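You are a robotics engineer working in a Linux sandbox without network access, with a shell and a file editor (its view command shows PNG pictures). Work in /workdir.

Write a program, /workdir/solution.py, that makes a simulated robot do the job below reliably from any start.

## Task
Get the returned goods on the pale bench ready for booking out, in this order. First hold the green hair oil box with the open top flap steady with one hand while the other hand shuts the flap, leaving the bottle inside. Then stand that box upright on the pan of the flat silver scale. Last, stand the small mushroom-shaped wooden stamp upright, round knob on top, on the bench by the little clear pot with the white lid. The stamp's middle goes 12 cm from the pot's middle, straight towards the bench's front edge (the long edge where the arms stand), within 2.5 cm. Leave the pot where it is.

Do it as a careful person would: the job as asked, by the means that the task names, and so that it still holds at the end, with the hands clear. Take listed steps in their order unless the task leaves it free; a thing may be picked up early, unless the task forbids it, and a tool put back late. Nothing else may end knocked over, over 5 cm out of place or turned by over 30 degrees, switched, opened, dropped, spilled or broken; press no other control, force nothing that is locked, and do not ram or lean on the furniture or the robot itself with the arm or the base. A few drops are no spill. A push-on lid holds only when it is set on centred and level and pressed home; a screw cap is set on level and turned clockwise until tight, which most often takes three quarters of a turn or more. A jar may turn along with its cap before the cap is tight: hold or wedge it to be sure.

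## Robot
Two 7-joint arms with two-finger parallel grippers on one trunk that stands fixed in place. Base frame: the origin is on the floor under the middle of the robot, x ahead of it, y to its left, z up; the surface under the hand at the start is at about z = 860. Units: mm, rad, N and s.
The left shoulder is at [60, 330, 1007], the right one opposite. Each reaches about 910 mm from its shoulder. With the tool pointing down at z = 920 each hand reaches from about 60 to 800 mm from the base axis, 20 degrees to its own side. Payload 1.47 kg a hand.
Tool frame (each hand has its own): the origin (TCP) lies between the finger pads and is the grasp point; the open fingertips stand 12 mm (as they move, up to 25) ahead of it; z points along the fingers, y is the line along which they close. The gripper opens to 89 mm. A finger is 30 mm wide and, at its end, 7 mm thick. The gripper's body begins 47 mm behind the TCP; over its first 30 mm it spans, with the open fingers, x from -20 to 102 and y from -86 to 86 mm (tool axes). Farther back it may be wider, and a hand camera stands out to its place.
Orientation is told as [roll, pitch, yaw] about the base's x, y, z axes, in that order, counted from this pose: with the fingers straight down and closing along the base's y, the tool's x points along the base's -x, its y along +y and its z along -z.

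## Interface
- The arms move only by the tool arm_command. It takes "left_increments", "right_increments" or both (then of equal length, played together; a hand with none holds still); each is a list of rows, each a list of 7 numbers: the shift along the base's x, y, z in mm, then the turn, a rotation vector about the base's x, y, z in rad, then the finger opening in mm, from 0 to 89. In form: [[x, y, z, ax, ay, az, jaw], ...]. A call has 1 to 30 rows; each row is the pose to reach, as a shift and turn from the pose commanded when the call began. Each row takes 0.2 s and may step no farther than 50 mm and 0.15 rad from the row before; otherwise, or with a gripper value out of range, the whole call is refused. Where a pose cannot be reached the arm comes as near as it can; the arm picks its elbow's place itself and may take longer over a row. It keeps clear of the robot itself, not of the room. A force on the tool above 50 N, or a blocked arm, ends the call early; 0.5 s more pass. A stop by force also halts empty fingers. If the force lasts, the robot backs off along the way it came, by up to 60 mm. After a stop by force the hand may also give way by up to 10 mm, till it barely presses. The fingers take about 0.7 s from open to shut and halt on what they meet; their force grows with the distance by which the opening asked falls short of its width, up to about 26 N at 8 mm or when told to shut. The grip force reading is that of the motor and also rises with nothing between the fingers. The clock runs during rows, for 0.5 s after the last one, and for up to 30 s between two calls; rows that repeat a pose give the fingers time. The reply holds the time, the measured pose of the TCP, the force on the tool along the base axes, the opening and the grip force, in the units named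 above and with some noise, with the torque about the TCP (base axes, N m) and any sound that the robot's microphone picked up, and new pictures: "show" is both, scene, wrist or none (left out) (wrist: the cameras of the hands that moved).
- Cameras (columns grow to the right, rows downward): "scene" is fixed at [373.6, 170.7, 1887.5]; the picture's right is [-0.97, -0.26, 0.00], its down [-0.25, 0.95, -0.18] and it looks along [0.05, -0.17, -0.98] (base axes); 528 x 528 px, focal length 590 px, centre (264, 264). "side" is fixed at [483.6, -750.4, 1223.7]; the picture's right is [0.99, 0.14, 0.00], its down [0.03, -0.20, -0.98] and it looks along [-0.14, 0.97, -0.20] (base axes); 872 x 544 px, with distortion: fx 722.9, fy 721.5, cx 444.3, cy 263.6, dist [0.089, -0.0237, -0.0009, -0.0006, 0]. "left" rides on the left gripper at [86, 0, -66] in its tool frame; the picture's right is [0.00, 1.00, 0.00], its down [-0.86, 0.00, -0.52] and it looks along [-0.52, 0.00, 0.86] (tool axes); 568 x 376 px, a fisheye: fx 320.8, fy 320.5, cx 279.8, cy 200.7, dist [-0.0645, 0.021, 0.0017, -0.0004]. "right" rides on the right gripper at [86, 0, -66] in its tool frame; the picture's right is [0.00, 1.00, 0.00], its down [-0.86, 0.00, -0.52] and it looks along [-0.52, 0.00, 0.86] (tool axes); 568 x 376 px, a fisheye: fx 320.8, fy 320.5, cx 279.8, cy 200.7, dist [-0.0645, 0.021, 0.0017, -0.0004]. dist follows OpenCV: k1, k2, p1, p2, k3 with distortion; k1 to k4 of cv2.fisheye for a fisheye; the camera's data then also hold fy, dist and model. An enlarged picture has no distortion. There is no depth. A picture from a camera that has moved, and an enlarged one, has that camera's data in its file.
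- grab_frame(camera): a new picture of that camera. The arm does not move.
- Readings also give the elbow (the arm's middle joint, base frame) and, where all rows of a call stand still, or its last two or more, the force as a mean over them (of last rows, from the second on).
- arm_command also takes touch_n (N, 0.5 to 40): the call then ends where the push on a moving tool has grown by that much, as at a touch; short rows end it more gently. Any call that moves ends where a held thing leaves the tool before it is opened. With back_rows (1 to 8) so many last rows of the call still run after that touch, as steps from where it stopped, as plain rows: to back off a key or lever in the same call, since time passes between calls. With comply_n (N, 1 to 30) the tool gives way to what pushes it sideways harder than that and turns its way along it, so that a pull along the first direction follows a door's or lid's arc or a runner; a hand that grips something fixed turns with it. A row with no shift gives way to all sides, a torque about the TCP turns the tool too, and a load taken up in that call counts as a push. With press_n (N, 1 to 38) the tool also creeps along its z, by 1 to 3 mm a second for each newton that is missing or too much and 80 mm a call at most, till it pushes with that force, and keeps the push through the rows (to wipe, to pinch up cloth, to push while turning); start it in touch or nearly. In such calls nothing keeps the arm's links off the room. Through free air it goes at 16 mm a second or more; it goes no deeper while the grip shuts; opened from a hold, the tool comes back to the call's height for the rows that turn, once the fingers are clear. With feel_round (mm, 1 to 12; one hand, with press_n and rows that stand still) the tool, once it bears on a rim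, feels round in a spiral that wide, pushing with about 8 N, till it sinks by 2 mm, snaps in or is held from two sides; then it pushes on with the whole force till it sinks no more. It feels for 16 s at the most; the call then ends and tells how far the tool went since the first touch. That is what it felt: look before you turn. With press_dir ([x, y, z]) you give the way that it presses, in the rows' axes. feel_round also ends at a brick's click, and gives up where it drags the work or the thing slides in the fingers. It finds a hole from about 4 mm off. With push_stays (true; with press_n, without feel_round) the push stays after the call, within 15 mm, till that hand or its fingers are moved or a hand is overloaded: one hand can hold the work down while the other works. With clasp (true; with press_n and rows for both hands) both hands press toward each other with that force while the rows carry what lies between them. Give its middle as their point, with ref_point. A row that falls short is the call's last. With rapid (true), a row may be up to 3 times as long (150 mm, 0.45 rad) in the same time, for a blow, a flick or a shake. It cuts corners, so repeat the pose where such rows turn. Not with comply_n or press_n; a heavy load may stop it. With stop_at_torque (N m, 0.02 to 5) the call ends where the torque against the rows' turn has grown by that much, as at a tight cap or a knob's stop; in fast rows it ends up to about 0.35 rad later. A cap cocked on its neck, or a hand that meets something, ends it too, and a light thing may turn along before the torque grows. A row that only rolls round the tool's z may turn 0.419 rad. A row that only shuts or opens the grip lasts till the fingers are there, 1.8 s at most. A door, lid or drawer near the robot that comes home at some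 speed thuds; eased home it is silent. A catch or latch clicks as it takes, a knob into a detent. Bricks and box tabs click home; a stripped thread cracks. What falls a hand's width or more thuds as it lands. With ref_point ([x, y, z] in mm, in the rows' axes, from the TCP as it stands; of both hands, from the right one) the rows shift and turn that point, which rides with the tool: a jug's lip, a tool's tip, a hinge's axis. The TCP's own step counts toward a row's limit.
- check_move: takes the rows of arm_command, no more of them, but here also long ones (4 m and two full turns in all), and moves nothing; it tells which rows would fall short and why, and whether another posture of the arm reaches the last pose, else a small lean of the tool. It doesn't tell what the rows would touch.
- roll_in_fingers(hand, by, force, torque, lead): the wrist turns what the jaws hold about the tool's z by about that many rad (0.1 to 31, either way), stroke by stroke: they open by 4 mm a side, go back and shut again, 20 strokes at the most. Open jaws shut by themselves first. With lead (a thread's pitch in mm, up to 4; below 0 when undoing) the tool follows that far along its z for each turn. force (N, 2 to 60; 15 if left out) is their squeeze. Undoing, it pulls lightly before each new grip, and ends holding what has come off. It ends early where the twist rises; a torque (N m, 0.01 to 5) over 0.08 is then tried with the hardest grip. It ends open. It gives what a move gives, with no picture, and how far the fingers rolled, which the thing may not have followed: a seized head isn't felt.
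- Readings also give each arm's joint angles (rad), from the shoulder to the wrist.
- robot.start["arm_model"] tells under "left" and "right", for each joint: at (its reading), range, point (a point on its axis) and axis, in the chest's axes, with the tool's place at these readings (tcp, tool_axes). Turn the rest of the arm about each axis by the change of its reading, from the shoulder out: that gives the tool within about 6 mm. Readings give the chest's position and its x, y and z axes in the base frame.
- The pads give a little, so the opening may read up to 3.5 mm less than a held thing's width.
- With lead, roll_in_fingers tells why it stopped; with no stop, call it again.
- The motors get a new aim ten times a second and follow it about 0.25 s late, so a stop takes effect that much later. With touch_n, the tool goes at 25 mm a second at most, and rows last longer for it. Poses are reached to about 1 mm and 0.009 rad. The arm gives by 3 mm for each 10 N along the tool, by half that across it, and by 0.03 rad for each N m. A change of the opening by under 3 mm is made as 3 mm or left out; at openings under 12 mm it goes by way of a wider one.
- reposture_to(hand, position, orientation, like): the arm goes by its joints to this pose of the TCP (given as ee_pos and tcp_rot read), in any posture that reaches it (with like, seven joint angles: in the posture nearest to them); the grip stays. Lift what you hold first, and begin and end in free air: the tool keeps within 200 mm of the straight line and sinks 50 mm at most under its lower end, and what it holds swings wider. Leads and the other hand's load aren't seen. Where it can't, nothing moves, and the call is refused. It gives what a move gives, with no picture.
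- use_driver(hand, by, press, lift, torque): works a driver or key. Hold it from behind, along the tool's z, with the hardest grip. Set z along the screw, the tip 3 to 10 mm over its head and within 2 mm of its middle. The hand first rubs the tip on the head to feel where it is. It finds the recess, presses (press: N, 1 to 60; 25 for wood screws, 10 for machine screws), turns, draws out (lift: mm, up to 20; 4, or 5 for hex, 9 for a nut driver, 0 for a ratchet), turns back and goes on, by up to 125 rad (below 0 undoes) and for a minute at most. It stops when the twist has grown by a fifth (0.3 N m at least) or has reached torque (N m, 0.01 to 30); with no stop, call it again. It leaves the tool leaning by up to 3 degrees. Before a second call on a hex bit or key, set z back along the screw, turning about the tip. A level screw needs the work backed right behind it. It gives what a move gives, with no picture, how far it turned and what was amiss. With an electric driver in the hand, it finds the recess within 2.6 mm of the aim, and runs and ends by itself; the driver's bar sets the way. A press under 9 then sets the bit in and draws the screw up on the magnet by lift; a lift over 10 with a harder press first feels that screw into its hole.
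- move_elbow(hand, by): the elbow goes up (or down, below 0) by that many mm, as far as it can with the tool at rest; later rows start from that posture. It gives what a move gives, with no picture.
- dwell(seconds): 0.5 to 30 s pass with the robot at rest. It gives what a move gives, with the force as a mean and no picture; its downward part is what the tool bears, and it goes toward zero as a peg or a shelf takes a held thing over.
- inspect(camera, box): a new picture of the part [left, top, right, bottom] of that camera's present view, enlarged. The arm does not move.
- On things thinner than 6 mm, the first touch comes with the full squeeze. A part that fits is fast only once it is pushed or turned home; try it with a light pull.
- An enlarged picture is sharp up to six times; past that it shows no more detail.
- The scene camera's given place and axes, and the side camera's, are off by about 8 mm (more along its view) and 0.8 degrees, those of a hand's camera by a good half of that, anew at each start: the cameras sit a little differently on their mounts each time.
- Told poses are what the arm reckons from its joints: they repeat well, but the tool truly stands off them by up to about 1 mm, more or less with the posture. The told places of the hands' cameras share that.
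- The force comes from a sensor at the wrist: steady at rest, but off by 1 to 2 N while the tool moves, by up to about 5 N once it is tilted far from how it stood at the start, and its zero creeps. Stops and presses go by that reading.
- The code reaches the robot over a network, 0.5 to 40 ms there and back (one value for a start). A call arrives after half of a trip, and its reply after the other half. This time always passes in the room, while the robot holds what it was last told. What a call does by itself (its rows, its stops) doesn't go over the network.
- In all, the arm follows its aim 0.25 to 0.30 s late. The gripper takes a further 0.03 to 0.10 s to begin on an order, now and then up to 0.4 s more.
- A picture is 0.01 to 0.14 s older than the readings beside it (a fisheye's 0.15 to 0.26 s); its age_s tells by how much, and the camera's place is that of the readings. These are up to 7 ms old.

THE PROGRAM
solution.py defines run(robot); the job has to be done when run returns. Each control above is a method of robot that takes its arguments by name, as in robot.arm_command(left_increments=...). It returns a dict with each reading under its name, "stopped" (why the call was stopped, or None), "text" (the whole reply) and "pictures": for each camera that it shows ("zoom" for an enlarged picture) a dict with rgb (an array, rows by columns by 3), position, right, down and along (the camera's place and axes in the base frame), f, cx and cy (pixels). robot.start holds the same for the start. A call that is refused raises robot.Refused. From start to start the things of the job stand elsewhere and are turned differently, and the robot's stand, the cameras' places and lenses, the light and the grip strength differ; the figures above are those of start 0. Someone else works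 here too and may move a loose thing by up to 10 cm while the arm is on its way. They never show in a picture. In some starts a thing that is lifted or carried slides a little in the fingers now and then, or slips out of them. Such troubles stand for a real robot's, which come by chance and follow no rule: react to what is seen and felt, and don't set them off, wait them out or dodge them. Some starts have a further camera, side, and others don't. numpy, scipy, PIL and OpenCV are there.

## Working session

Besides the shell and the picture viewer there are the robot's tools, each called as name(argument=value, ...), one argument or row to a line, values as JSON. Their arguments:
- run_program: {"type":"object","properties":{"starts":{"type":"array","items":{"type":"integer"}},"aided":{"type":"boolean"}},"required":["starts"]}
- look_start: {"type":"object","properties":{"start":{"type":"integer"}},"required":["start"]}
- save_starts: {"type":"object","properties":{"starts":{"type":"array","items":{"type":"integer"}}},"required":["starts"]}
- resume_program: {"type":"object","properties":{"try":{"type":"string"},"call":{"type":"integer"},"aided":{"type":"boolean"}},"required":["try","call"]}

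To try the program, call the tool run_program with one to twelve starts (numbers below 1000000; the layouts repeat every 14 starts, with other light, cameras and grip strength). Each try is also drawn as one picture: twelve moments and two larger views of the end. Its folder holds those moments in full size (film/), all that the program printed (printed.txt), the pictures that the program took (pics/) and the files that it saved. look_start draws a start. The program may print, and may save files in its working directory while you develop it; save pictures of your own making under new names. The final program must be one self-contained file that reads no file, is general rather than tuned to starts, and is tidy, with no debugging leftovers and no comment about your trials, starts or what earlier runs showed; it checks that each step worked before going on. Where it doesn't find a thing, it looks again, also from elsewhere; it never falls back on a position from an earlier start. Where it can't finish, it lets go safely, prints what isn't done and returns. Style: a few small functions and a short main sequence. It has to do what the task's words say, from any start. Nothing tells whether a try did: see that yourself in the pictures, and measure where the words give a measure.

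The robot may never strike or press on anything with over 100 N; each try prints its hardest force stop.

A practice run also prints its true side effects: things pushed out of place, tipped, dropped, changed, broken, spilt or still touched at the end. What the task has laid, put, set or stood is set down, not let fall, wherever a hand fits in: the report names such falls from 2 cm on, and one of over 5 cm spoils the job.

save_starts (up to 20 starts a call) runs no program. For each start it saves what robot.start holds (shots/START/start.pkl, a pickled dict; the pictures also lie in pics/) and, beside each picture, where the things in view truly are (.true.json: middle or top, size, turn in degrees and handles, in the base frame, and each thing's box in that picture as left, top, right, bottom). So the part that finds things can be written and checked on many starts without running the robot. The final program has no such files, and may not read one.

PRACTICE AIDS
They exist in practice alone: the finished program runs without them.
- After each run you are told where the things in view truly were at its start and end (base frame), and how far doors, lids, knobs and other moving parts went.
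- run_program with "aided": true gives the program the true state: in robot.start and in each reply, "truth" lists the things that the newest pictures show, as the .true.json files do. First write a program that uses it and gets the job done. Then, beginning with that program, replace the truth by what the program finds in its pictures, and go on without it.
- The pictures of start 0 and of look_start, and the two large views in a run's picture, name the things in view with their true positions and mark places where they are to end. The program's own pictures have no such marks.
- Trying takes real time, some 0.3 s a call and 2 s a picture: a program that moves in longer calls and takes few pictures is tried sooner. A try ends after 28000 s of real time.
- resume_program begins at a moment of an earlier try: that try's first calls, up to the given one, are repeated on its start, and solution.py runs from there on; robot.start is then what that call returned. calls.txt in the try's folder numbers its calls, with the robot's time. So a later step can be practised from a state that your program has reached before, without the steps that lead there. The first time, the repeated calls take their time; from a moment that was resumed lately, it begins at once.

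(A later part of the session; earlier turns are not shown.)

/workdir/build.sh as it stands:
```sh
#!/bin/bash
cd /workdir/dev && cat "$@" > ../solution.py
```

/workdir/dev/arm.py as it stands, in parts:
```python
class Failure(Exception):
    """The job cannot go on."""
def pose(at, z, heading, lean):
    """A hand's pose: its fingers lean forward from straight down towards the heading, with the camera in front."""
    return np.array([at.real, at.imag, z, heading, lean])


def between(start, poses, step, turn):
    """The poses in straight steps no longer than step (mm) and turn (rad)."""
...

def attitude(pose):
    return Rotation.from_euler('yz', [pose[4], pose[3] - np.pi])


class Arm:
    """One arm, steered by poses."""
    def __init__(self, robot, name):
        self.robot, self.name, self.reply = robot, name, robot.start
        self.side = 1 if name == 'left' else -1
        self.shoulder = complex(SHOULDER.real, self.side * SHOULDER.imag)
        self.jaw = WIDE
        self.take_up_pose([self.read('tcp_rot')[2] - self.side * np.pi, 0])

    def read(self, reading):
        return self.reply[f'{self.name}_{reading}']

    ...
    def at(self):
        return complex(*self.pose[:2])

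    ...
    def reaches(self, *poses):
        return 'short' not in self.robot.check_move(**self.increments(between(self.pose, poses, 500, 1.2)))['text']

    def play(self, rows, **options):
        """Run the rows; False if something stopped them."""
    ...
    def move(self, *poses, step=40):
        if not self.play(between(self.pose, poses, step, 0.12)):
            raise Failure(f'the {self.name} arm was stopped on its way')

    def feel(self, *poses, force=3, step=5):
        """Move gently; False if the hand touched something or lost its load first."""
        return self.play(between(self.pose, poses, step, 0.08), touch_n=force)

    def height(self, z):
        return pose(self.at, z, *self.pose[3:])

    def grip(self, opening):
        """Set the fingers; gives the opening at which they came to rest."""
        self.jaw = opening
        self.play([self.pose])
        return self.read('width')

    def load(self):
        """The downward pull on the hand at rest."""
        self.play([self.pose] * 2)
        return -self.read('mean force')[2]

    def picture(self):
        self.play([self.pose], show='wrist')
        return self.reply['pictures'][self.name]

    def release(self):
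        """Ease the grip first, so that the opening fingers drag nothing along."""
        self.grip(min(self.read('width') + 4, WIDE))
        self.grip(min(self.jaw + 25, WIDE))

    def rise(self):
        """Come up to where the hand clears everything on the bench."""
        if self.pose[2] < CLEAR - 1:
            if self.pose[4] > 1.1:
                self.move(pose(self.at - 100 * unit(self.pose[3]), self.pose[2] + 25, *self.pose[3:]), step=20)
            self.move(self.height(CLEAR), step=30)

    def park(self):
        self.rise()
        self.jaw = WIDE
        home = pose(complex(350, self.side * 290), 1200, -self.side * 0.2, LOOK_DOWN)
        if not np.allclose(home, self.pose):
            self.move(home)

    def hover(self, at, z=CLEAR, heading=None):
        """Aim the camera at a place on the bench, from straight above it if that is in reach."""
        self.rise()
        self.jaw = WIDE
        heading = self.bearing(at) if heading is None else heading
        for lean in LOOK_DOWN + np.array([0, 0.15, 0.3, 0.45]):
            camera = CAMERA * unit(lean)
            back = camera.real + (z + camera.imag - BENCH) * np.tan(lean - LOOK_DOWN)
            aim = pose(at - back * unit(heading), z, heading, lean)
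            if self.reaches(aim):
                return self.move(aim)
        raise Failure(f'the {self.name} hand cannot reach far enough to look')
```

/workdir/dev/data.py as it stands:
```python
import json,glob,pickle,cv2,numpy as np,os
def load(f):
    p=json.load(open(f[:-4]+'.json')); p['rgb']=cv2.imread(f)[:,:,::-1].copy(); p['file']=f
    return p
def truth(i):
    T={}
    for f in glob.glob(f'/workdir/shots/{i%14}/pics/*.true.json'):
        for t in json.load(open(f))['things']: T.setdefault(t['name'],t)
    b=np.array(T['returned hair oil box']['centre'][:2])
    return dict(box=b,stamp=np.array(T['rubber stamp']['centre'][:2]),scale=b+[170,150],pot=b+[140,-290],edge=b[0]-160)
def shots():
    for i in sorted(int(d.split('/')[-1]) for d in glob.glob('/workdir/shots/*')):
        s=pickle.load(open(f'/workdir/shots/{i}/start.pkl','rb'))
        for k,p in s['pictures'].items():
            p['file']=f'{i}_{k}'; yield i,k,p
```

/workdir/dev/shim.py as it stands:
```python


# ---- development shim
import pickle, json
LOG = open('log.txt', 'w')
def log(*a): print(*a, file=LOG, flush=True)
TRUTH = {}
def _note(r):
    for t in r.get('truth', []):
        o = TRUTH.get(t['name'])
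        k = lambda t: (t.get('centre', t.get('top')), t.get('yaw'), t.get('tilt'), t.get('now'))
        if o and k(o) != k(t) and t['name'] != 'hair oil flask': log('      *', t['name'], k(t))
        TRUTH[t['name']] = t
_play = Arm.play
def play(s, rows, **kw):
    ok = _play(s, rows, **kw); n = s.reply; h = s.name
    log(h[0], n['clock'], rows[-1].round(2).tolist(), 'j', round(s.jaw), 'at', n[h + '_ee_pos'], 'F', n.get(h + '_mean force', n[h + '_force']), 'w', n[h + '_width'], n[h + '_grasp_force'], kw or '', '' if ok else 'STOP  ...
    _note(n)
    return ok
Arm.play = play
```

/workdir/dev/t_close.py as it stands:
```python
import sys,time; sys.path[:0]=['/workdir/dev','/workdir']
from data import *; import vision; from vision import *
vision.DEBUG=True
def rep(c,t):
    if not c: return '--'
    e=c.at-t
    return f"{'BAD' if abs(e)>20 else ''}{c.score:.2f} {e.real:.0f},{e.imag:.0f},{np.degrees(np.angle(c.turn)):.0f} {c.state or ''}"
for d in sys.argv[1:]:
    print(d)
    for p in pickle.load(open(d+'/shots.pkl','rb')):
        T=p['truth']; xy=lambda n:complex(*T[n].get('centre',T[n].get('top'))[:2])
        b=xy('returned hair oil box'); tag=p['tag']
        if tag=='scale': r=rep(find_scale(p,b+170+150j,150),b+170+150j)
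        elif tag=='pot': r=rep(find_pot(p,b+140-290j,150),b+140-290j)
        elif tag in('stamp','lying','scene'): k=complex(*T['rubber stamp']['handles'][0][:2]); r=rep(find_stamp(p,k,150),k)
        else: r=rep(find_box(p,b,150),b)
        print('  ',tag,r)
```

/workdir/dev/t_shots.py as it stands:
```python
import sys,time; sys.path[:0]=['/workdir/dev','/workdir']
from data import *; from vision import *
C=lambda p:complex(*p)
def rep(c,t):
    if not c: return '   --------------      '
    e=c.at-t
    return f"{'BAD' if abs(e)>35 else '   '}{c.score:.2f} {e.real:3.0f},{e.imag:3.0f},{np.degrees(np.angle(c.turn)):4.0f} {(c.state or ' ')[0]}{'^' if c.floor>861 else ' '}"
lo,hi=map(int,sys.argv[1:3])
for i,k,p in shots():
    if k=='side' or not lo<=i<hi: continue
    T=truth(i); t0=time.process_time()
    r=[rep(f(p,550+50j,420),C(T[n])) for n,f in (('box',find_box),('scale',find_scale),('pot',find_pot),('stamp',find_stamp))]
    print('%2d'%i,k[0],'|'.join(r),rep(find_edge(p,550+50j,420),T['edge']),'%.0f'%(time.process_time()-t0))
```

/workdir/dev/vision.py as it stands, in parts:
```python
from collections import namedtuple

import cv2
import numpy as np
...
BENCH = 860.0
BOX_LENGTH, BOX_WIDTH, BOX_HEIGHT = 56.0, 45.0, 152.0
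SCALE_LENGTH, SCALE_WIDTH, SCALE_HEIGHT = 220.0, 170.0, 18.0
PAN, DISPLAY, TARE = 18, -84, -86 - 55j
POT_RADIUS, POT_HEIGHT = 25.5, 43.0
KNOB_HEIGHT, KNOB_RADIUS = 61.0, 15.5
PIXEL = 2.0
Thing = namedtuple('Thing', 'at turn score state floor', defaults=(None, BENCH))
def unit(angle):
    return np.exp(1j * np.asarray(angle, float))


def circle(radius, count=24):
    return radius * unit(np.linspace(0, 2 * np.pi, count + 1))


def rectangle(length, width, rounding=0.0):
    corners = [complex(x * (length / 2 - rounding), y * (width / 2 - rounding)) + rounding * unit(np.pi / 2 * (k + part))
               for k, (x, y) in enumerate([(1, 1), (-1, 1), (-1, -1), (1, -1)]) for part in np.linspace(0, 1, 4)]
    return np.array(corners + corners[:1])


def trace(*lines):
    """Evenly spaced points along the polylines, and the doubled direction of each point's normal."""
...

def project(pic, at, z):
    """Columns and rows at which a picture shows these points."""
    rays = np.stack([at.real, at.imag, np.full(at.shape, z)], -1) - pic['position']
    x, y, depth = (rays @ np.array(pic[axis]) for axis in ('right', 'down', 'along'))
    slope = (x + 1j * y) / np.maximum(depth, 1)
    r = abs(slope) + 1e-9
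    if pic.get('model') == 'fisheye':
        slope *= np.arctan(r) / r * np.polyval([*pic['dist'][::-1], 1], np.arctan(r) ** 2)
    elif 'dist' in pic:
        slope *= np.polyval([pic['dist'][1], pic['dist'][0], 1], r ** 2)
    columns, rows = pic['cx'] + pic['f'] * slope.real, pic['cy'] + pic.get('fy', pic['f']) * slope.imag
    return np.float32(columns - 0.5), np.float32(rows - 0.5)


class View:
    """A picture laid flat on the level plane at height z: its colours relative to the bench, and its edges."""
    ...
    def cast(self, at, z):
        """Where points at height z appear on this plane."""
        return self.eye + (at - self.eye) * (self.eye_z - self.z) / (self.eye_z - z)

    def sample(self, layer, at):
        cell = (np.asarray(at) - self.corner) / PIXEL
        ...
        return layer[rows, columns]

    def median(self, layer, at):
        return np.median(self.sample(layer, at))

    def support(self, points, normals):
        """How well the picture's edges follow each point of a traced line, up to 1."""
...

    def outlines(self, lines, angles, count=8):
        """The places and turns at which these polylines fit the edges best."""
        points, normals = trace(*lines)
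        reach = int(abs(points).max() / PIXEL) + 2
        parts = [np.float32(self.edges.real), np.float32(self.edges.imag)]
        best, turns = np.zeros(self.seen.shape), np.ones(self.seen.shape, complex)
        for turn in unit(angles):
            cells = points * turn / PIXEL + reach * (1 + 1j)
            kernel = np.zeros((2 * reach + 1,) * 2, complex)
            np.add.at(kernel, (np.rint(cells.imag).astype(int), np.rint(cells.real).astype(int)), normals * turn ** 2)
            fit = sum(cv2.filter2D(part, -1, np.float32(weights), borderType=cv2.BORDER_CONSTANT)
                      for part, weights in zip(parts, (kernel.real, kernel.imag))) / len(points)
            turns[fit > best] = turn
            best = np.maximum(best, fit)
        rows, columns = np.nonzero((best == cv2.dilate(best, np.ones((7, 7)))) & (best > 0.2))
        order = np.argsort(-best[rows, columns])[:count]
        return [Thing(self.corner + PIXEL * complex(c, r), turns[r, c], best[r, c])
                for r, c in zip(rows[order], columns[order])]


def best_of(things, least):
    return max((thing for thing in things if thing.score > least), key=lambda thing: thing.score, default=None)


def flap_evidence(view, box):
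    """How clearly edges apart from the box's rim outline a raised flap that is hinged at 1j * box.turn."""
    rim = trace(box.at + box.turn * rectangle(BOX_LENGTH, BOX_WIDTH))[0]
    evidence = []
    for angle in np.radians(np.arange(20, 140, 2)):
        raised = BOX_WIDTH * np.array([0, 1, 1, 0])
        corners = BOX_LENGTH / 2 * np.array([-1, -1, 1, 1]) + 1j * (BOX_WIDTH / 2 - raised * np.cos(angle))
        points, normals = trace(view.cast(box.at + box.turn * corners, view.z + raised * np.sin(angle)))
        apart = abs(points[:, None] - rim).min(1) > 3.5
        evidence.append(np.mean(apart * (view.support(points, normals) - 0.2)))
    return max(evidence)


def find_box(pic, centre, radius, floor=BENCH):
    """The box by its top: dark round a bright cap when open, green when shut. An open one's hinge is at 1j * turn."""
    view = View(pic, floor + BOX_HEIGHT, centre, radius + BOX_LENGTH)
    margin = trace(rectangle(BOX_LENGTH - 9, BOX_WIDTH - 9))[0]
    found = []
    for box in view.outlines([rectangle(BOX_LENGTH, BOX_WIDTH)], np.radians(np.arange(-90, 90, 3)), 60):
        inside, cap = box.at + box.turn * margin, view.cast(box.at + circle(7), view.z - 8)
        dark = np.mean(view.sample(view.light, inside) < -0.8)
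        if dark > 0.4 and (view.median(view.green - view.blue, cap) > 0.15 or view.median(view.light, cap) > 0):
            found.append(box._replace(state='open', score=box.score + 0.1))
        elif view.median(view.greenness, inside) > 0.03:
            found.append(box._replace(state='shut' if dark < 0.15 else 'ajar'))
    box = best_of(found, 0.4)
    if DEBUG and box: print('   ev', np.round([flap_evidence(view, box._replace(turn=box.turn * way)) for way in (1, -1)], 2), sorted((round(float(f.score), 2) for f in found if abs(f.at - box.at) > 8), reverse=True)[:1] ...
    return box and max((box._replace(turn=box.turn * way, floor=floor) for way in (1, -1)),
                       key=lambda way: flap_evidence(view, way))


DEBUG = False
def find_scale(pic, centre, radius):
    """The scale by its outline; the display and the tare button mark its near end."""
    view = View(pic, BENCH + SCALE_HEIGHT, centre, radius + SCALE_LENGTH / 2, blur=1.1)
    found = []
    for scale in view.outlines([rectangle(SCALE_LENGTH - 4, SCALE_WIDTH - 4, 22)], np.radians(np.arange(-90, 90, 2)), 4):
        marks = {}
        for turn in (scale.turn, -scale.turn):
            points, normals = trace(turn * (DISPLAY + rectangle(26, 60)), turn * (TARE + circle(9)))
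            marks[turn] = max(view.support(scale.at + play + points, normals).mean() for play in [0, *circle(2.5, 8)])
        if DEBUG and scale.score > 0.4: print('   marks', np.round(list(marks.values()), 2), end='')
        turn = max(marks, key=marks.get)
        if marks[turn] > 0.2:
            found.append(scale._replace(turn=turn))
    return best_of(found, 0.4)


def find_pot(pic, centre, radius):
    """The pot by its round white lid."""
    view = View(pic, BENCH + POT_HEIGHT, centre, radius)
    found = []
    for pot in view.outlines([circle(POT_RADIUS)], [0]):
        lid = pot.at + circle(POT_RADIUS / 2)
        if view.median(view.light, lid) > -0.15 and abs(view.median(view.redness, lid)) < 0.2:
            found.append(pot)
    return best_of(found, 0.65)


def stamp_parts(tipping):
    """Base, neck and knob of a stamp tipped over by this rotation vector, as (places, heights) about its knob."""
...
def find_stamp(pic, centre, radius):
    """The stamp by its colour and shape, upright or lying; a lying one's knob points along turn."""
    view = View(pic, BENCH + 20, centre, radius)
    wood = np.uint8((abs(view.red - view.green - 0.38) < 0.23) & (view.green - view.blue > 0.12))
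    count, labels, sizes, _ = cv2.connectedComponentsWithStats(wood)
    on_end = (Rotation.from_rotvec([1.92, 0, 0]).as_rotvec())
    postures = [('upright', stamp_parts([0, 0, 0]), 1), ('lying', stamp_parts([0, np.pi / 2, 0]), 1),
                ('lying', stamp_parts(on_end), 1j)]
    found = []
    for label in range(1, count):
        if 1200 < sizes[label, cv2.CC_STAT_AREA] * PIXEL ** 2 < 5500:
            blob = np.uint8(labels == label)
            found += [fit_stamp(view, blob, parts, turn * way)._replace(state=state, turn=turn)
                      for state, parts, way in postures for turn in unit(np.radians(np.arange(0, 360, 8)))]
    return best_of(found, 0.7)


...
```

```bash
cd /workdir && python3 - <<'E'
s=open('dev/vision.py').read()
a=s.index('    def outlines('); b=s.index('def best_of')
s=s[:a]+'''    def shows(self, *lines):
        """How well the picture's edges follow these polylines, given a little play."""
        points, normals = trace(*lines)
        return max(self.support(points + play, normals).mean() for play in [0, *circle(2.2, 8)])

    def outlines(self, shapes, angles, count):
        """The places and turns at which one of these closed lines fits the edges best."""
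        reach = int(max(abs(shape).max() for shape in shapes) / PIXEL) + 2
        parts = [np.float32(self.edges.real), np.float32(self.edges.imag)]
        best, turns = np.zeros(self.seen.shape), np.ones(self.seen.shape, complex)
        for (points, normals), turn in product(map(trace, shapes), unit(np.radians(angles))):
            cells = points * turn / PIXEL + reach * (1 + 1j)
            kernel = np.zeros((2 * reach + 1,) * 2, complex)
            np.add.at(kernel, (np.rint(cells.imag).astype(int), np.rint(cells.real).astype(int)), normals * turn ** 2)
            fit = sum(cv2.filter2D(part, -1, np.float32(weights), borderType=cv2.BORDER_CONSTANT)
                      for part, weights in zip(parts, (kernel.real, kernel.imag))) / len(points)
            turns[fit > best] = turn
            best = np.maximum(best, fit)
        rows, columns = np.nonzero((best == cv2.dilate(best, np.ones((7, 7)))) & (best > 0.3))
        order = np.argsort(-best[rows, columns])[:count]
        return [Thing(self.corner + PIXEL * complex(column, row), turns[row, column], best[row, column])
                for row, column in zip(rows[order], columns[order])]


'''+s[b:]
s=s.replace("from collections import namedtuple\n","from collections import namedtuple\nfrom itertools import product\n")
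s=s.replace("    for box in view.outlines([rectangle(BOX_LENGTH, BOX_WIDTH)], np.radians(np.arange(-90, 90, 3)), 60):","    shapes = [rectangle(BOX_LENGTH - less, BOX_WIDTH - less) for less in (0, 3)]\n    for box in view.outlines(shapes, range(-90, 90, 3), 60):")
s=s.replace("inside, cap = box.at + box.turn * margin, view.cast(box.at + circle(7), view.z - 8)","inside = box.at + box.turn * margin")
s=s.replace("(view.median(view.green - view.blue, cap) > 0.15 or view.median(view.light, cap) > 0)","view.shows(view.cast(box.at + circle(12), view.z - 8)) > 0.45")
s=s.replace("    for scale in view.outlines([rectangle(SCALE_LENGTH - 4, SCALE_WIDTH - 4, 22)], np.radians(np.arange(-90, 90, 2)), 4):","    shapes = [rectangle(SCALE_LENGTH - less, SCALE_WIDTH - less, 22) for less in (1, 7)]\n    for scale in view.outlines(shapes, range(-90, 90, 2), 3):")
s=s.replace('''        marks = {}
        for turn in (scale.turn, -scale.turn):
            points, normals = trace(turn * (DISPLAY + rectangle(26, 60)), turn * (TARE + circle(9)))
            marks[turn] = max(view.support(scale.at + play + points, normals).mean() for play in [0, *circle(2.5, 8)])
''','''        marks = {turn: view.shows(scale.at + turn * (DISPLAY + rectangle(26, 60)), scale.at + turn * (TARE + circle(9)))
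                 for turn in (scale.turn, -scale.turn)}
''')
s=s.replace("view.outlines([circle(POT_RADIUS)], [0])","view.outlines([circle(POT_RADIUS)], [0], 8)").replace("best_of(found, 0.65)","best_of(found, 0.6)")
open('dev/vision.py','w').write(s)
E
python3 dev/t_close.py runs/013_start12? | grep -v -E "stamp|lying|scene|part|pot"; (python3 dev/t_shots.py 0 10 > /tmp/o1 2>&1 &  python3 dev/t_shots.py 10 20 > /tmp/o2 2>&1; wait); cat /tmp/o1 /tmp/o2 | tr -s ' ' | cut -d'|' -f1-2 | paste - - -
```

```text
runs/013_start120
   marks [0.54 0.03]   marks [0.01 0.33]   marks [0.06 0.25]   scale 0.83 0,2,0 
   ev [0.29 0.19] [0.39]   open 0.83 2,2,-3 open
   ev [0.36 0.18] [0.33]   open 0.82 2,6,0 open
   ev [0.37 0.19] [0.32]   open 0.83 0,6,0 open
   ev [0.34 0.33] [0.32]   open 0.81 2,6,0 open
   ev [0.23 0.39] [0.31]   shut 0.74 0,2,180 shut
   ev [0.22 0.09] [0.32]   shut 0.77 0,2,0 shut
   ev [-0.02 -0.01] [0.34]   shut 0.69 2,2,177 shut
runs/013_start121
   marks [0.65 0.09]   marks [-0.11  0.34]   marks [0.26 0.17]   scale 0.84 -4,0,0 
   ev [0.34 0.25] [0.34]   open 0.90 -4,0,-3 open
   ev [0.31 0.17] [0.31]   open 0.94 -4,0,-3 open
   ev [0.32 0.16] [0.32]   open 0.94 -4,0,-3 open
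   ev [0.32 0.23] [0.31]   open 0.83 -6,0,-3 open
   ev [0.05 0.31] [0.41]   shut 0.72 -6,0,180 shut
   ev [0.04 0.02] [0.34]   shut 0.77 -6,0,0 shut
   ev [-0.05 -0.04] [0.36]   shut 0.69 -6,-2,180 shut
runs/013_start122
   marks [0.56 0.09]   marks [0.02 0.27]   marks [0.02 0.19]   scale 0.86 8,2,0 
   ev [0.29 0.15] [0.4]   open 0.84 8,-2,-3 open
   ev [0.29 0.14] [0.32]   open 0.86 6,-2,-3 open
   ev [0.34 0.18] [0.33]   open 0.85 6,0,0 open
   ev [0.42 0.33] [0.33]   open 0.85 8,2,0 open
   ev [0.04 0.34] [0.33]   shut 0.73 6,-2,180 shut
   ev [0.04 0.07] [0.33]   shut 0.77 8,-2,180 shut
   ev [ 0.01 -0.03] [0.42]   shut 0.67 8,2,-3 shut
 0 s 0.90 8, 12, -3 o | 0.92 12, 10, 0 	 0 r 0.82 4, 0, 177 o | -------------- 	 0 l 0.70 -4, 2, 0 o | 0.76 -6, 0, 0 
 1 s 0.78 0,-20, -3 o | 0.88 -2,-24, 0 	 1 r 0.79 4, 4, 0 o |BAD0.50 296,-204, -4 	 1 l 0.69 -4, 4, 0 o | 0.84 -6, 4, 0 
 2 s 0.77 2, 10, -3 o | 0.78 2, 10, 0 	 2 r 0.82 6, 2, 177 o | -------------- 	 2 l 0.76 -4, 6, -3 o | 0.79 -4, 6, 0 
 3 s 0.81 -2, 4, 3 o | 0.75 -6, 4, 0 	 3 r 0.87 0, 2, -3 o | -------------- 	 3 l 0.69 4, 6, 0 o | 0.73 0, 0, 0 
 4 s 0.79 -4, -2, 0 o | 0.89 -6, -6, 0 	 4 r 0.81 0, 10, 0 o |BAD0.44 336,-392, -86 	 4 l 0.65 0, 0, 0 o | 0.78 -4, 0, 0 
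 5 s 0.82 -12,-12, -3 o | 0.81 -14,-14, 0 	 5 r 0.78 0, -4, -3 o | 0.50 -4, -6, 0 	 5 l 0.58 6, -4, 0 a | 0.78 2, -2, 0 
 6 s 0.80 2, 0, 0 o | 0.71 4, 0, 0 	 6 r 0.82 0, 0, -3 o | 0.55 -2, 0, 0 	 6 l 0.74 -2, 2, 0 o | 0.76 -4, 0, 0 
 7 s 0.86 10, 10, 0 o | 0.88 14, 14, 0 	 7 r 0.77 -4, -2, 3 o |BAD0.42 328,-400, -88 	 7 l 0.79 -6, 2, -3 o | 0.82 -8, 0, 0 
 8 s 0.75 8, 4, -3 o | 0.89 6, 0, 0 	 8 r 0.75 4, 6, -3 o | 0.45 -28, 8, 0 	 8 l 0.83 -2, -2, -3 o | 0.83 -2, -2, 0 
 9 s 0.83 -2, -6, 3 o | 0.78 0, -4, 0 	 9 r 0.83 -2, -6, 0 o | -------------- 	 9 l 0.67 4, -4, 0 o | 0.72 4, -4, 0 
10 s 0.84 -4, -2, 3 o | 0.83 -4, 0, 0 	10 r 0.85 0, 0, 3 o | -------------- 	10 l 0.75 -4, 4, -3 o | 0.82 -8, 8, 0 
11 s 0.79 -10, 8, -3 o | 0.77 -12, 8, 0 	11 r 0.82 8, 0, -3 o | 0.59 12, 2,-180 	11 l 0.74 2, 2, 177 o | 0.70 2, 4, 0 
12 s 0.85 2, -6, 177 o | 0.86 2, -8, 0 	12 r 0.85 10, -2, -3 o | -------------- 	12 l 0.81 2, 2, 0 o | 0.72 -2, 4, 0 
13 s 0.82 4, 8, -3 o | 0.92 4, 8, 0 	13 r 0.89 2, 6, 0 o |BAD0.46 44, 10,-180 	13 l 0.57 0, -4, -3 a | 0.80 -2, -4, 0 
14 s 0.80 -6, -8, 0 o | 0.87 -10,-12, 0 	14 r 0.78 8, -2, 177 o | -------------- 	14 l 0.78 8, -8, -3 o | 0.70 8, -6, 0 
15 s 0.79 14, -4, 0 o | 0.88 14, -4, 0 	15 r 0.82 12, -4, 177 o | -------------- 	15 l 0.76 2, -4, -3 o | 0.75 2, -4, 0 
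16 s 0.84 6,-14, -3 o | 0.82 6,-18, 0 	16 r 0.74 2, -2, -3 o | 0.52 0, -4, 0 	16 l 0.81 -2, 2, 0 o | 0.72 -4, 4, 0 
17 s 0.84 4, 12, 0 o | 0.68 8, 16, 0 	17 r 0.83 -2, -2, -3 o | -------------- 	17 l 0.68 -6, 2, -3 o | 0.71 -10, 0, 0 
18 s 0.79 -8, -4, 0 o | 0.86 -6, -8, 0 	18 r 0.75 -4, 2, -3 o | 0.53 -10, 2, 0 	18 l 0.76 8, 4, 0 o | 0.70 8, 6, 0 
19 s 0.85 -6, -6, -3 o | 0.91 -6, -6, 0 	19 r 0.74 2,-10, -3 o | 0.48 -2, -8, -2 	19 l 0.72 -8, 2, 0 o | 0.69 -12, -4, 0 
```

```bash
cd /workdir && python3 - <<'E'
s=open('dev/vision.py').read()
a=s.index('def flap_evidence'); b=s.index('def find_box')
s=s[:a]+'''def flap_evidence(view, box):
    """How clearly a raised flap shows on the side 1j * box.turn, over the opening or by its edges beyond the rim."""
    covered = np.mean(view.sample(view.light, box.at + box.turn * (np.linspace(-22, 22, 12) + 17j)) > -0.7)
    raised, evidence = BOX_WIDTH * np.array([0, 1, 1, 0]), []
    for angle in np.radians(np.arange(60, 150, 2)):
        corners = BOX_LENGTH / 2 * np.array([-1, -1, 1, 1]) + 1j * (BOX_WIDTH / 2 - raised * np.cos(angle))
        points, normals = trace(view.cast(box.at + box.turn * corners, view.z + raised * np.sin(angle)))
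        beyond = gap(points, box, BOX_LENGTH, BOX_WIDTH) > 4
        evidence.append(np.mean(beyond * (view.support(points, normals) - 0.2)))
    return covered + max(evidence)


'''+s[b:]
s=s.replace('''def project(''','''def gap(points, thing, length, width):
    """How far points lie outside a thing's rectangle; negative inside."""
    local = (points - thing.at) / thing.turn
    x, y = abs(local.real) - length / 2, abs(local.imag) - width / 2
    return np.hypot(np.maximum(x, 0), np.maximum(y, 0)) + np.minimum(np.maximum(x, y), 0)


def project(''')
s=s.replace("found.append(scale._replace(turn=turn))\n    return best_of(found, 0.4)","found.append(scale._replace(turn=turn))\n    return best_of(found, 0.55)")
s=s.replace("box = best_of(found, 0.4)","box = best_of(found, 0.5)")
open('dev/vision.py','w').write(s)
E
python3 dev/t_close.py runs/013_start12? | grep -E "open|part[47]"; cat > /tmp/b.py <<'E'
import sys,time; sys.path[:0]=['/workdir/dev','/workdir']
from data import *; import vision; from vision import *
vision.DEBUG=True
for i,k,p in shots():
    if k=='side': continue
    b=find_box(p,complex(*truth(i)['box']),40); print(' ',i,k[0],b and b.state[0],end='\n' if k=='left' else '|')
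E
python3 /tmp/b.py | tr -s ' '
```

```text
   ev [0.28 0.02] [0.39]   open 0.83 2,2,-3 open
   ev [ 0.36 -0.03] [0.33]   open 0.82 2,6,0 open
   ev [0.37 0.17] [0.32]   open 0.83 0,6,0 open
   ev [0.34 0.33] [0.32]   open 0.81 2,6,0 open
   part70 --
   part70 --
   ev [0.98 0.35] [0.4]   part40 0.51 2,2,0 ajar
   ev [0.98 0.34] [0.39]   part40 0.51 2,2,0 ajar
   ev [0.33 0.01] [0.34]   open 0.90 -4,0,-3 open
   ev [ 0.32 -0.01] [0.31]   open 0.94 -4,0,-3 open
   ev [ 0.32 -0.03] [0.32]   open 0.94 -4,0,-3 open
   ev [0.32 0.25] [0.31]   open 0.83 -6,0,-3 open
   ev [1.01 0.3 ] [0.31]   part70 0.52 -2,2,0 ajar
   ev [1.22 0.71] [0.53]   part70 0.55 -4,-16,0 ajar
   ev [1.01 0.3 ] [0.31]   part40 0.54 -6,0,0 ajar
   ev [1.01 0.3 ] [0.31]   part40 0.54 -6,0,0 ajar
   ev [ 0.28 -0.01] [0.4]   open 0.84 8,-2,-3 open
   ev [ 0.28 -0.03] [0.32]   open 0.86 6,-2,-3 open
   ev [0.33 0.2 ] [0.33]   open 0.85 6,0,0 open
   ev [0.41 0.32] [0.33]   open 0.85 8,2,0 open
   ev [1.04 0.29] [0.34]   part70 0.51 6,0,-3 ajar
   ev [1.04 0.29] [0.32]   part70 0.51 6,0,-3 ajar
   ev [1.02 0.36] [0.39]   part40 0.52 8,-2,0 ajar
   ev [1.02 0.36] [0.38]   part40 0.52 8,-2,0 ajar
 ev [0.32 0. ] [] 0 s o| ev [0.23 0.22] [0.35] 0 r o| ev [ 0.96 -0.07] [] 0 l o
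 ev [0.33 0.08] [0.35] 1 s o| ev [0.33 0.22] [0.37] 1 r o| ev [ 0.55 -0.07] [0.45] 1 l o
 ev [0.34 0.01] [0.35] 2 s o| ev [0.27 0.34] [0.45] 2 r o| ev [0.28 0.12] [0.44] 2 l o
 ev [0.35 0.29] [0.41] 3 s o| ev [0.49 0.46] [0.38] 3 r o| ev [ 1.14 -0.12] [0.34] 3 l o
 ev [0.27 0.01] [0.39] 4 s o| ev [0.44 0.37] [0.38] 4 r o| ev [0.83 0.14] [0.36] 4 l o
 ev [0.39 0.19] [] 5 s o| ev [0.26 0.22] [0.4] 5 r o| ev [ 1.2 -0.14] [0.31] 5 l a
 ev [ 0.86 -0.03] [] 6 s o| ev [0.19 0.08] [0.33] 6 r o| ev [ 1.05 -0.06] [] 6 l o
 ev [0.53 0.13] [0.38] 7 s o| ev [0.35 0.23] [0.41] 7 r o| ev [0.45 0.12] [0.42] 7 l o
 ev [0.19 0.01] [0.4] 8 s o| ev [0.42 0.29] [0.38] 8 r o| ev [ 0.44 -0.09] [0.36] 8 l o
 ev [0.37 0.27] [0.42] 9 s o| ev [0.48 0.29] [0.43] 9 r o| ev [ 1.08 -0.02] [0.31] 9 l o
 ev [ 0.05 -0.05] [] 10 s o| ev [0.26 0.01] [0.3] 10 r o| ev [ 0.63 -0.09] [0.33] 10 l o
 ev [0.33 0. ] [] 11 s o| ev [0.29 0.35] [0.4] 11 r o| ev [ 0.56 -0.09] [0.39] 11 l o
 ev [0.24 0. ] [] 12 s o| ev [0.37 0.34] [0.37] 12 r o| ev [ 0.58 -0.09] [0.36] 12 l o
 ev [0.37 0.16] [0.43] 13 s o| ev [0.51 0.29] [0.42] 13 r o| ev [ 1.26 -0.11] [0.37] 13 l a
 ev [0.49 0.17] [0.4] 14 s o| ev [0.24 0.36] [0.5] 14 r o| ev [ 0.81 -0.09] [0.33] 14 l o
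 ev [0.29 0.02] [0.38] 15 s o| ev [0.28 0.35] [0.48] 15 r o| ev [ 0.52 -0.12] [0.37] 15 l o
 ev [0.42 0.1 ] [] 16 s o| ev [0.31 0.27] [] 16 r o| ev [ 0.41 -0.1 ] [0.45] 16 l o
 ev [0.56 0.15] [0.41] 17 s o| ev [0.36 0.39] [0.42] 17 r o| ev [ 0.87 -0.08] [0.32] 17 l o
 ev [ 0.14 -0.03] [0.49] 18 s o| ev [0.26 0.2 ] [0.34] 18 r o| ev [ 0.51 -0.1 ] [0.39] 18 l o
 ev [0.41 0.08] [] 19 s o| ev [0.31 0.15] [0.39] 19 r o| ev [ 0.95 -0.09] [0.3] 19 l o
```

```bash
cd /workdir && python3 - <<'E'
s=open('dev/vision.py').read()
a=s.index('def find_box'); b=s.index('def find_scale')
s=s[:a]+'''def find_box(pic, centre, radius, floors=(BENCH, PAN_TOP)):
    """The box by its top: dark round a cap when open, green when shut. A raised flap's hinge is at 1j * turn."""
    shapes = [rectangle(BOX_LENGTH - less, BOX_WIDTH - less) for less in (0, 3)]
    margin = trace(rectangle(BOX_LENGTH - 9, BOX_WIDTH - 9))[0]
    views = {floor: View(pic, floor + BOX_HEIGHT, centre, radius + BOX_LENGTH) for floor in floors}
    found = []
    for floor, view in views.items():
        for box in view.outlines(shapes, range(-90, 90, 3), 60):
            inside = box.at + box.turn * margin
            dark = np.mean(view.sample(view.light, inside) < -0.8)
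            if dark > 0.4 and view.shows(view.cast(box.at + circle(12), view.z - 8)) > 0.45:
                found.append(box._replace(state='open', floor=floor, score=box.score + 0.1))
            elif view.median(view.greenness, inside) > 0.03:
                found.append(box._replace(state='shut' if dark < 0.15 else 'open', floor=floor))
    box = best_of(found, 0.47)
    return box and max(box, box._replace(turn=-box.turn), key=lambda way: flap_evidence(views[box.floor], way))


'''+s[b:]
s=s.replace("        if DEBUG and scale.score > 0.4: print('   marks', np.round(list(marks.values()), 2), end='')\n","")
s=s.replace("PAN, DISPLAY, TARE = 18, -84, -86 - 55j\n","PAN_TOP = BENCH + SCALE_HEIGHT\nPAN, DISPLAY, TARE = 18, -84, -86 - 55j\n").replace("View(pic, BENCH + SCALE_HEIGHT,","View(pic, PAN_TOP,")
s=s.replace("from itertools import product\n","from functools import partial\nfrom itertools import product\n")
s=s.replace("""    on_end = (Rotation.from_rotvec([1.92, 0, 0]).as_rotvec())
""","").replace("stamp_parts(on_end)","stamp_parts([1.92, 0, 0])")
open('dev/vision.py','w').write(s)

s=open('dev/arm.py').read()
s=s.replace('''def attitude(pose):''','''def backed(target, distance):
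    """The pose this far back along the fingers."""
    heading, lean = target[3:]
    return target - distance * pose(np.sin(lean) * unit(heading), -np.cos(lean), 0, 0)


def way_in(target):
    """Poses that lead from the travelling height towards a pose, along the fingers."""
    far, middle, near = (backed(target, distance) for distance in (200, 120, 60))
    far[2], middle[2], near[2] = CLEAR, min(middle[2], CLEAR), min(near[2], CLEAR)
    return [far, middle, near]


def aligned(angle, near):
    """The angle, or the angle half a turn on, that lies nearest to another."""
    return near + (angle - near + np.pi / 2) % np.pi - np.pi / 2


def attitude(pose):''')
a=s.index('    def rise(self'); b=s.index('    def park(self')
s=s[:a]+'''    def rise(self):
        """Back out along the fingers to where the hand clears everything on the bench."""
        if self.pose[2] < CLEAR - 5:
            self.move(*way_in(self.pose)[::-1], step=25)

'''+s[b:]
s=s.replace('''                return self.move(aim)
        raise Failure(f'the {self.name} hand cannot reach far enough to look')
''','''                self.move(aim)
                return True
        return False
''').replace('''    def hover(self, at, z=CLEAR, heading=None):
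        """Aim the camera at a place on the bench, from straight above it if that is in reach."""''','''    def hover(self, at, z=CLEAR):
        """Aim the camera at a place, from as nearly straight above as is in reach; False if none is."""''').replace("heading = self.bearing(at) if heading is None else heading","heading = self.bearing(at)")
s=s.replace('''        self.jaw = WIDE
        self.take_up_pose''','''        self.jaw, self.holding = WIDE, False
        self.take_up_pose''')
s=s.replace('''        """Set the fingers; gives the opening at which they came to rest."""
        self.jaw = opening
        self.play([self.pose])
        return self.read('width')
''','''        """Set the fingers; True if something between them keeps them from that opening."""
        self.jaw = opening
        self.play([self.pose])
        self.holding = self.read('width') > opening + 2
        return self.holding
''')
s=s.replace('''    def release(self):
''','''    def set_down(self):
        """Lower what the hand holds until it rests on something, let go of it and back out."""
        if self.holding:
            self.feel(self.height(max(self.pose[2] - 45, BENCH + 30)), step=2)
        self.release()
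        self.rise()

    def release(self):
''')
open('dev/arm.py','w').write(s)
E
cat > dev/consts.py <<'E'

SHOULDER = 60 + 330j
WIDE = 89.0
CLEAR = 1120.0
CAMERA = 86 + 66j
LOOK_DOWN = 0.545
FINGERTIP = 24.5
HAND_BALLS = np.array([(0, 36, 0, 16), (0, -36, 0, 16), (0, 60, -42, 22), (0, -60, -42, 22), (0, 18, -85, 38),
                       (0, -18, -85, 38), (0, 0, -140, 50), (0, 0, -200, 50), (-55, 0, -125, 28), (86, 0, -66, 24)])
WORK_CENTRE, WORK_RADIUS = 550 + 50j, 400
BOX_GRIP = BOX_HEIGHT - 25
STAMP_OFFSET = 120
E
cat > dev/job.py <<'E'


class Cell:
    """The two arms, and the things as last seen."""

    def __init__(self, robot):
        self.robot = robot
        self.left, self.right = self.arms = Arm(robot, 'left'), Arm(robot, 'right')
        self.edge = self.pot = self.stamp = self.scale = self.box = None

    def other(self, arm):
        return self.right if arm is self.left else self.left

    def sightings(self, finder):
        """Rough finds of a thing, from one outlook after another."""
        for arm, outlook in ((None, None), (self.left, 600 + 250j), (self.right, 600 - 150j), (self.left, 400 + 50j)):
            self.right.park()
            self.left.park()
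            if arm:
                arm.hover(outlook, CLEAR + 80)
            for camera in [arm.name] if arm else ['scene', 'left', 'right']:
                thing = finder(self.robot.grab_frame(camera=camera)['pictures'][camera], WORK_CENTRE, WORK_RADIUS)
                if thing:
                    yield thing

    def look_at(self, finder, thing, arm):
        """Confirm and measure a thing from above where it is thought to be."""
        for _ in range(4):
            self.other(arm).park()
            if not arm.hover(thing.at):
                arm = self.other(arm)
                continue
            aim, thing = thing.at, finder(arm.picture(), thing.at, 130)
            if not thing or abs(thing.at - aim) < 20:
                return thing
        return None

    def locate(self, finder, last, arm):
        guesses = chain([last] if last else [], self.sightings(finder))
        return next(filter(None, (self.look_at(finder, guess, arm) for guess in guesses)), None)

    def survey(self):
        self.edge = self.edge or next(self.sightings(find_edge), None)
        self.pot = self.locate(find_pot, self.pot, self.right)
        self.stamp = self.locate(find_stamp, self.stamp, self.right)
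        self.scale = self.locate(find_scale, self.scale, self.left)
        self.box = self.locate(find_box, self.box, self.left)
        if self.box:
            on_scale = self.scale and gap(self.box.at, self.scale, SCALE_LENGTH, SCALE_WIDTH) < 0
            self.box = self.box._replace(floor=PAN_TOP if on_scale else BENCH)

    @property
    def pan(self):
        return self.scale.at + PAN * self.scale.turn

    @property
    def stamp_goal(self):
        return self.pot.at + STAMP_OFFSET * self.edge.turn

    def obstacles(self):
        """What the stamp and the hand that takes it must keep clear of, as (thing, length, width, top)."""
        return [(self.box, BOX_LENGTH, BOX_WIDTH, self.box.floor + BOX_HEIGHT),
                (self.scale, SCALE_LENGTH, SCALE_WIDTH, PAN_TOP),
                (self.pot, 2 * POT_RADIUS, 2 * POT_RADIUS, BENCH + POT_HEIGHT)]


def route(start, goal, obstacles, berth):
    """The places along the best way with one bend that keeps a berth from the obstacles."""
    spread = np.arange(-240, 241, 15)
    bends = ((start + goal) / 2 + spread + 1j * spread[:, None]).ravel()
    cost = 0.02 * abs(bends - (start + goal) / 2)
    for end in (start, goal):
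        points = np.linspace(end, bends, 40)
        crowding = sum(np.maximum(berth - gap(points, *obstacle[:3]), 0) ** 2 for obstacle in obstacles)
        cost += abs(bends - end) * np.mean(1 + 0.05 * crowding, axis=0)
    return [start, bends[cost.argmin()], goal]


def room(poses, obstacles):
    """The least distance between the hand and the obstacles on a way through these poses."""
    x, y, z, heading, lean = np.array(between(poses[0], poses, 20, 0.2)).T[..., None]
    up, across, out, radius = HAND_BALLS.T
    places = x + 1j * y + unit(heading) * (up * np.cos(lean) + out * np.sin(lean) + 1j * across)
    heights = z + up * np.sin(lean) - out * np.cos(lean)
    return min((np.hypot(np.maximum(gap(places, *shape), 0), np.maximum(heights - top, 0)) - radius).min()
               for *shape, top in obstacles)


def choose(plans, obstacles):
    """Of (cost, arm, poses), the arm and poses that cost least, have room and are in reach."""
    rated = []
    for cost, arm, poses in plans:
        poses = way_in(poses[0]) + poses + way_in(poses[-1])[::-1]
        clearance = room(poses, obstacles)
        if clearance > -5:
            rated.append((cost + max(30 - clearance, 0) / 10, arm, poses))
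    for _, arm, poses in sorted(rated, key=lambda plan: plan[0]):
        if arm.reaches(*poses):
            return arm, poses[3:-3]
    raise Failure('no hand has the room and the reach to take the stamp')


def approach(arm, eye, finder, thing, grip_pose):
    """Bring a hand up to a thing, looking again at every stage. Gives the thing, or None if it has been moved."""
    for stage in range(3):
        arm.move(way_in(grip_pose(thing))[stage], step=25 if stage else 40)
        seen = finder(eye.picture(), thing.at, 50)
        turn = seen and aligned(np.angle(seen.turn / thing.turn), 0)
        if not seen or seen.state != thing.state or abs(seen.at - thing.at) > 18 or abs(turn) > 0.3:
            arm.rise()
            return None
        thing = thing._replace(at=seen.at, turn=thing.turn * unit(turn))
    arm.move(way_in(grip_pose(thing))[2])
    return thing


def hold_pose(box):
    """From the front, with the fingers on the box's narrow sides and the camera clear of its top."""
    return pose(box.at - 13j * box.turn, box.floor + 70, np.angle(1j * box.turn), 1.31)


def flap_sweep(box, arm):
    """Poses that take the shut fingers down behind the flap and fold it forward over the opening."""
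    hinge, top = 1j * box.turn, box.floor + BOX_HEIGHT + FINGERTIP
    heading = aligned(np.angle(box.turn), arm.bearing(box.at))
    arc = [(BOX_WIDTH / 2 + 8 - 33 * np.cos(angle), 1 + 33 * np.sin(angle)) for angle in np.radians(range(100, 20, -15))]
    return [pose(box.at + out * hinge, top + up, heading, 0) for out, up in [(62, CLEAR - top), (62, 25), *arc, (-8, 11)]]


def press_flap(box, arm):
    """Fold the flap down; True once the fingers feel it level with the box's top."""
    sweep, level = flap_sweep(box, arm), box.floor + BOX_HEIGHT + FINGERTIP + 1
    arm.jaw = 0
    arm.move(sweep[0])
    arm.feel(*sweep[1:], force=7)
    for force in (6, 10, 14):
        arm.feel(arm.height(level - 8), force=force, step=1)
        if abs(arm.read('ee_pos')[2] - level) < 2.5 and abs(arm.at - box.at) < BOX_WIDTH / 2:
            return True
        arm.move(arm.height(level + 12), sweep[-1], step=5)
    return False


def shut_flap(cell):
    """Hold the box with one hand while the other shuts its flap."""
    box = cell.box
    holders = [arm for arm in sorted(cell.arms, key=lambda arm: arm.side * box.turn.real)
               if arm.reaches(*way_in(hold_pose(box)), hold_pose(box))
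               and cell.other(arm).reaches(*flap_sweep(box, cell.other(arm)))]
    if not holders:
        raise Failure('the hands cannot both reach the box')
    holder, pusher = holders[0], cell.other(holders[0])
    holder.park()
    pusher.hover(box.at)
    box = approach(holder, pusher, partial(find_box, floors=[box.floor]), box, hold_pose)
    if not box:
        return
    shut = holder.feel(hold_pose(box)) and holder.grip(BOX_LENGTH - 6) and press_flap(box, pusher)
    pusher.rise()
    holder.release()
    holder.rise()
    cell.flap_pressed = shut


def take_box(arm, floor):
    """Slide the fingers down over the box's top and grip its broad faces, lightly enough not to crush it."""
    arm.feel(arm.height(floor + BOX_GRIP), step=3)
    return arm.grip(BOX_WIDTH - 6)


def box_stages(cell, arm):
    """Short steps to the pan, low over what is below, with the fingers ahead of and behind the box."""
    button = cell.scale._replace(at=cell.scale.at + TARE * cell.scale.turn)
    obstacles = [(thing, size, size) for thing, size in ((button, 18), (cell.stamp, 62), (cell.pot, 51)) if thing]
    way, stages = route(arm.at, cell.pan, obstacles, 55), [arm.pose]
    for start, end in zip(way, way[1:]):
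        heading = aligned(np.angle(1j * (end - start)), (stages[-1][3] + arm.bearing(end)) / 2)
        places = np.linspace(start, end, int(abs(end - start) / 25) + 2)
        for place, following in zip(places, np.r_[places[1:], end]):
            over_scale = min(gap(np.array([place, following]), cell.scale, SCALE_LENGTH, SCALE_WIDTH)) < 45
            stages.append(pose(place, (PAN_TOP if over_scale else BENCH) + BOX_GRIP + 16, heading, 0))
    return [arm.height(stages[1][2])] + stages[1:]


def carry_box(arm, stages, empty):
    """Go through the stages, feeling the box's weight after each and taking it again where it has slid down."""
    slips = 0
    arm.move(stages[0], step=5)
    for stage in stages:
        if not arm.feel(stage):
            return
        while arm.load() < empty + 1:
            slips += 1
            arm.grip(BOX_WIDTH + 4)
            if slips > 4 or not take_box(arm, BENCH):
                return
            arm.move(stage, step=5)


def weigh_box(cell):
    """Stand the shut box on the scale's pan."""
    arm = min(cell.arms, key=lambda arm: max(abs(at - arm.shoulder) for at in (cell.box.at, cell.pan)))
    heading = aligned(np.angle(cell.box.turn), arm.bearing(cell.box.at))
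    cell.other(arm).park()
    arm.jaw = BOX_WIDTH + 35
    box = approach(arm, arm, partial(find_box, floors=[cell.box.floor]), cell.box,
                   lambda box: pose(box.at, box.floor + BOX_GRIP, aligned(np.angle(box.turn), heading), 0))
    if not box:
        return
    empty = arm.load()
    if take_box(arm, box.floor):
        carry_box(arm, box_stages(cell, arm), empty)
    cell.box = box._replace(at=arm.at)
    arm.set_down()


def move_stamp(cell, plans):
    """Take the stamp by its knob, lead it through the poses of the best plan and set it down."""
    arm, (grip, *carry) = choose(plans, cell.obstacles())
    cell.other(arm).park()
    arm.jaw = 66

    def grip_pose(stamp):
        return grip + pose(stamp.at - cell.stamp.at, 0, 0, 0)

    stamp = approach(arm, arm, find_stamp, cell.stamp, grip_pose)
    if not stamp:
        return
    if arm.feel(grip_pose(stamp)) and arm.grip(2 * KNOB_RADIUS - 5):
        arm.feel(arm.height(carry[0][2]), *carry[1:], force=4)
    cell.stamp = stamp._replace(at=arm.at)
    arm.set_down()


def place_stamp(cell):
    """Carry the upright stamp to its place, low and along the fingers, so that it stays standing if it slips."""
    way = route(cell.stamp.at, cell.stamp_goal, cell.obstacles(), 55)
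    z, plans = BENCH + KNOB_HEIGHT - 3, []
    for arm, swing, lean in product(cell.arms, np.arange(-0.8, 0.85, 0.1), (0.55, 0.8)):
        heading = arm.bearing(cell.stamp.at) + swing
        askew = abs(np.sin(heading - np.angle(way[-1] - way[0])))
        poses = [pose(way[0], z, heading, lean)] + [pose(at, z + 14, heading, lean) for at in way]
        plans.append((askew + 0.5 * abs(swing) + lean, arm, poses))
    move_stamp(cell, plans)


def stand_stamp_up(cell):
    """Take the fallen stamp's knob from above and swing its foot down under it."""
    plans = []
    for arm, swing in product(cell.arms, np.arange(-1.4, 1.45, 0.2)):
        bearing = arm.bearing(cell.stamp.at)
        start = bearing + np.angle(cell.stamp.turn / unit(bearing))
        poses = [pose(cell.stamp.at, BENCH + KNOB_RADIUS, start, -0.15)]
        for share in np.linspace(0, 1, 6):
            tilt = 1.45 * share
            z = BENCH + KNOB_HEIGHT * np.sin(tilt) + KNOB_RADIUS * np.cos(tilt) + 12
            poses.append(pose(cell.stamp.at, z, start + share * (bearing + swing - start), tilt - 0.15))
        plans.append((abs(swing) + abs(bearing + swing - start) / 2, arm, [backed(knob, 13) for knob in poses]))
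    move_stamp(cell, plans)


def next_step(cell):
    """The first step that the last survey shows to be undone, or None."""
    def need(**things):
        for name, thing in things.items():
            if not thing:
                raise Failure(f'the {name} was not found')

    need(box=cell.box)
    if cell.box.state != 'shut' or not cell.flap_pressed:
        return shut_flap
    need(scale=cell.scale)
    if abs(cell.box.at - cell.pan) > 25:
        return weigh_box
    need(stamp=cell.stamp, pot=cell.pot, edge=cell.edge)
    if cell.stamp.state != 'upright':
        return stand_stamp_up
    return place_stamp if abs(cell.stamp.at - cell.stamp_goal) > 12 else None


def let_go(cell):
    for arm in sorted(cell.arms, key=lambda arm: arm.holding):
        try:
            if arm.holding:
                arm.set_down()
            arm.park()
        except (Failure, cell.robot.Refused) as trouble:
            print(f'The {arm.name} hand could not be moved clear: {trouble}.')


def run(robot):
    cell = Cell(robot)
    cell.flap_pressed = False
    try:
        for _ in range(14):
            cell.survey()
            step = next_step(cell)
            if not step:
                print('done')
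                break
            step(cell)
    except (Failure, robot.Refused) as trouble:
        print('Not done', trouble)
    let_go(cell)
E
sed -i 's/from itertools import product/from itertools import chain, product/' dev/vision.py
cat >> dev/shim.py <<'E'
def _wrap(name):
    f = globals()[name]
    def g(pic, centre, radius, **kw):
        t = f(pic, centre, radius, **kw)
        log('   SEE', name, 'r', radius, 'cam', np.round(pic['position']).tolist(), t and ('%.2f' % t.score, round(t.at.real), round(t.at.imag), round(float(np.degrees(np.angle(t.turn)))), t.state, t.floor))
        return t
    globals()[name] = g
for _n in ('find_box', 'find_scale', 'find_pot', 'find_stamp', 'find_edge'): _wrap(_n)
_next = next_step
def next_step(cell):
    s = _next(cell); log('STEP', s and s.__name__); print(s.__name__[:5] if s else '', end=' '); return s
E
./build.sh vision.py consts.py arm.py job.py shim.py; python3 -c "import ast;ast.parse(open('solution.py').read())"
```

```text
(no output)
```

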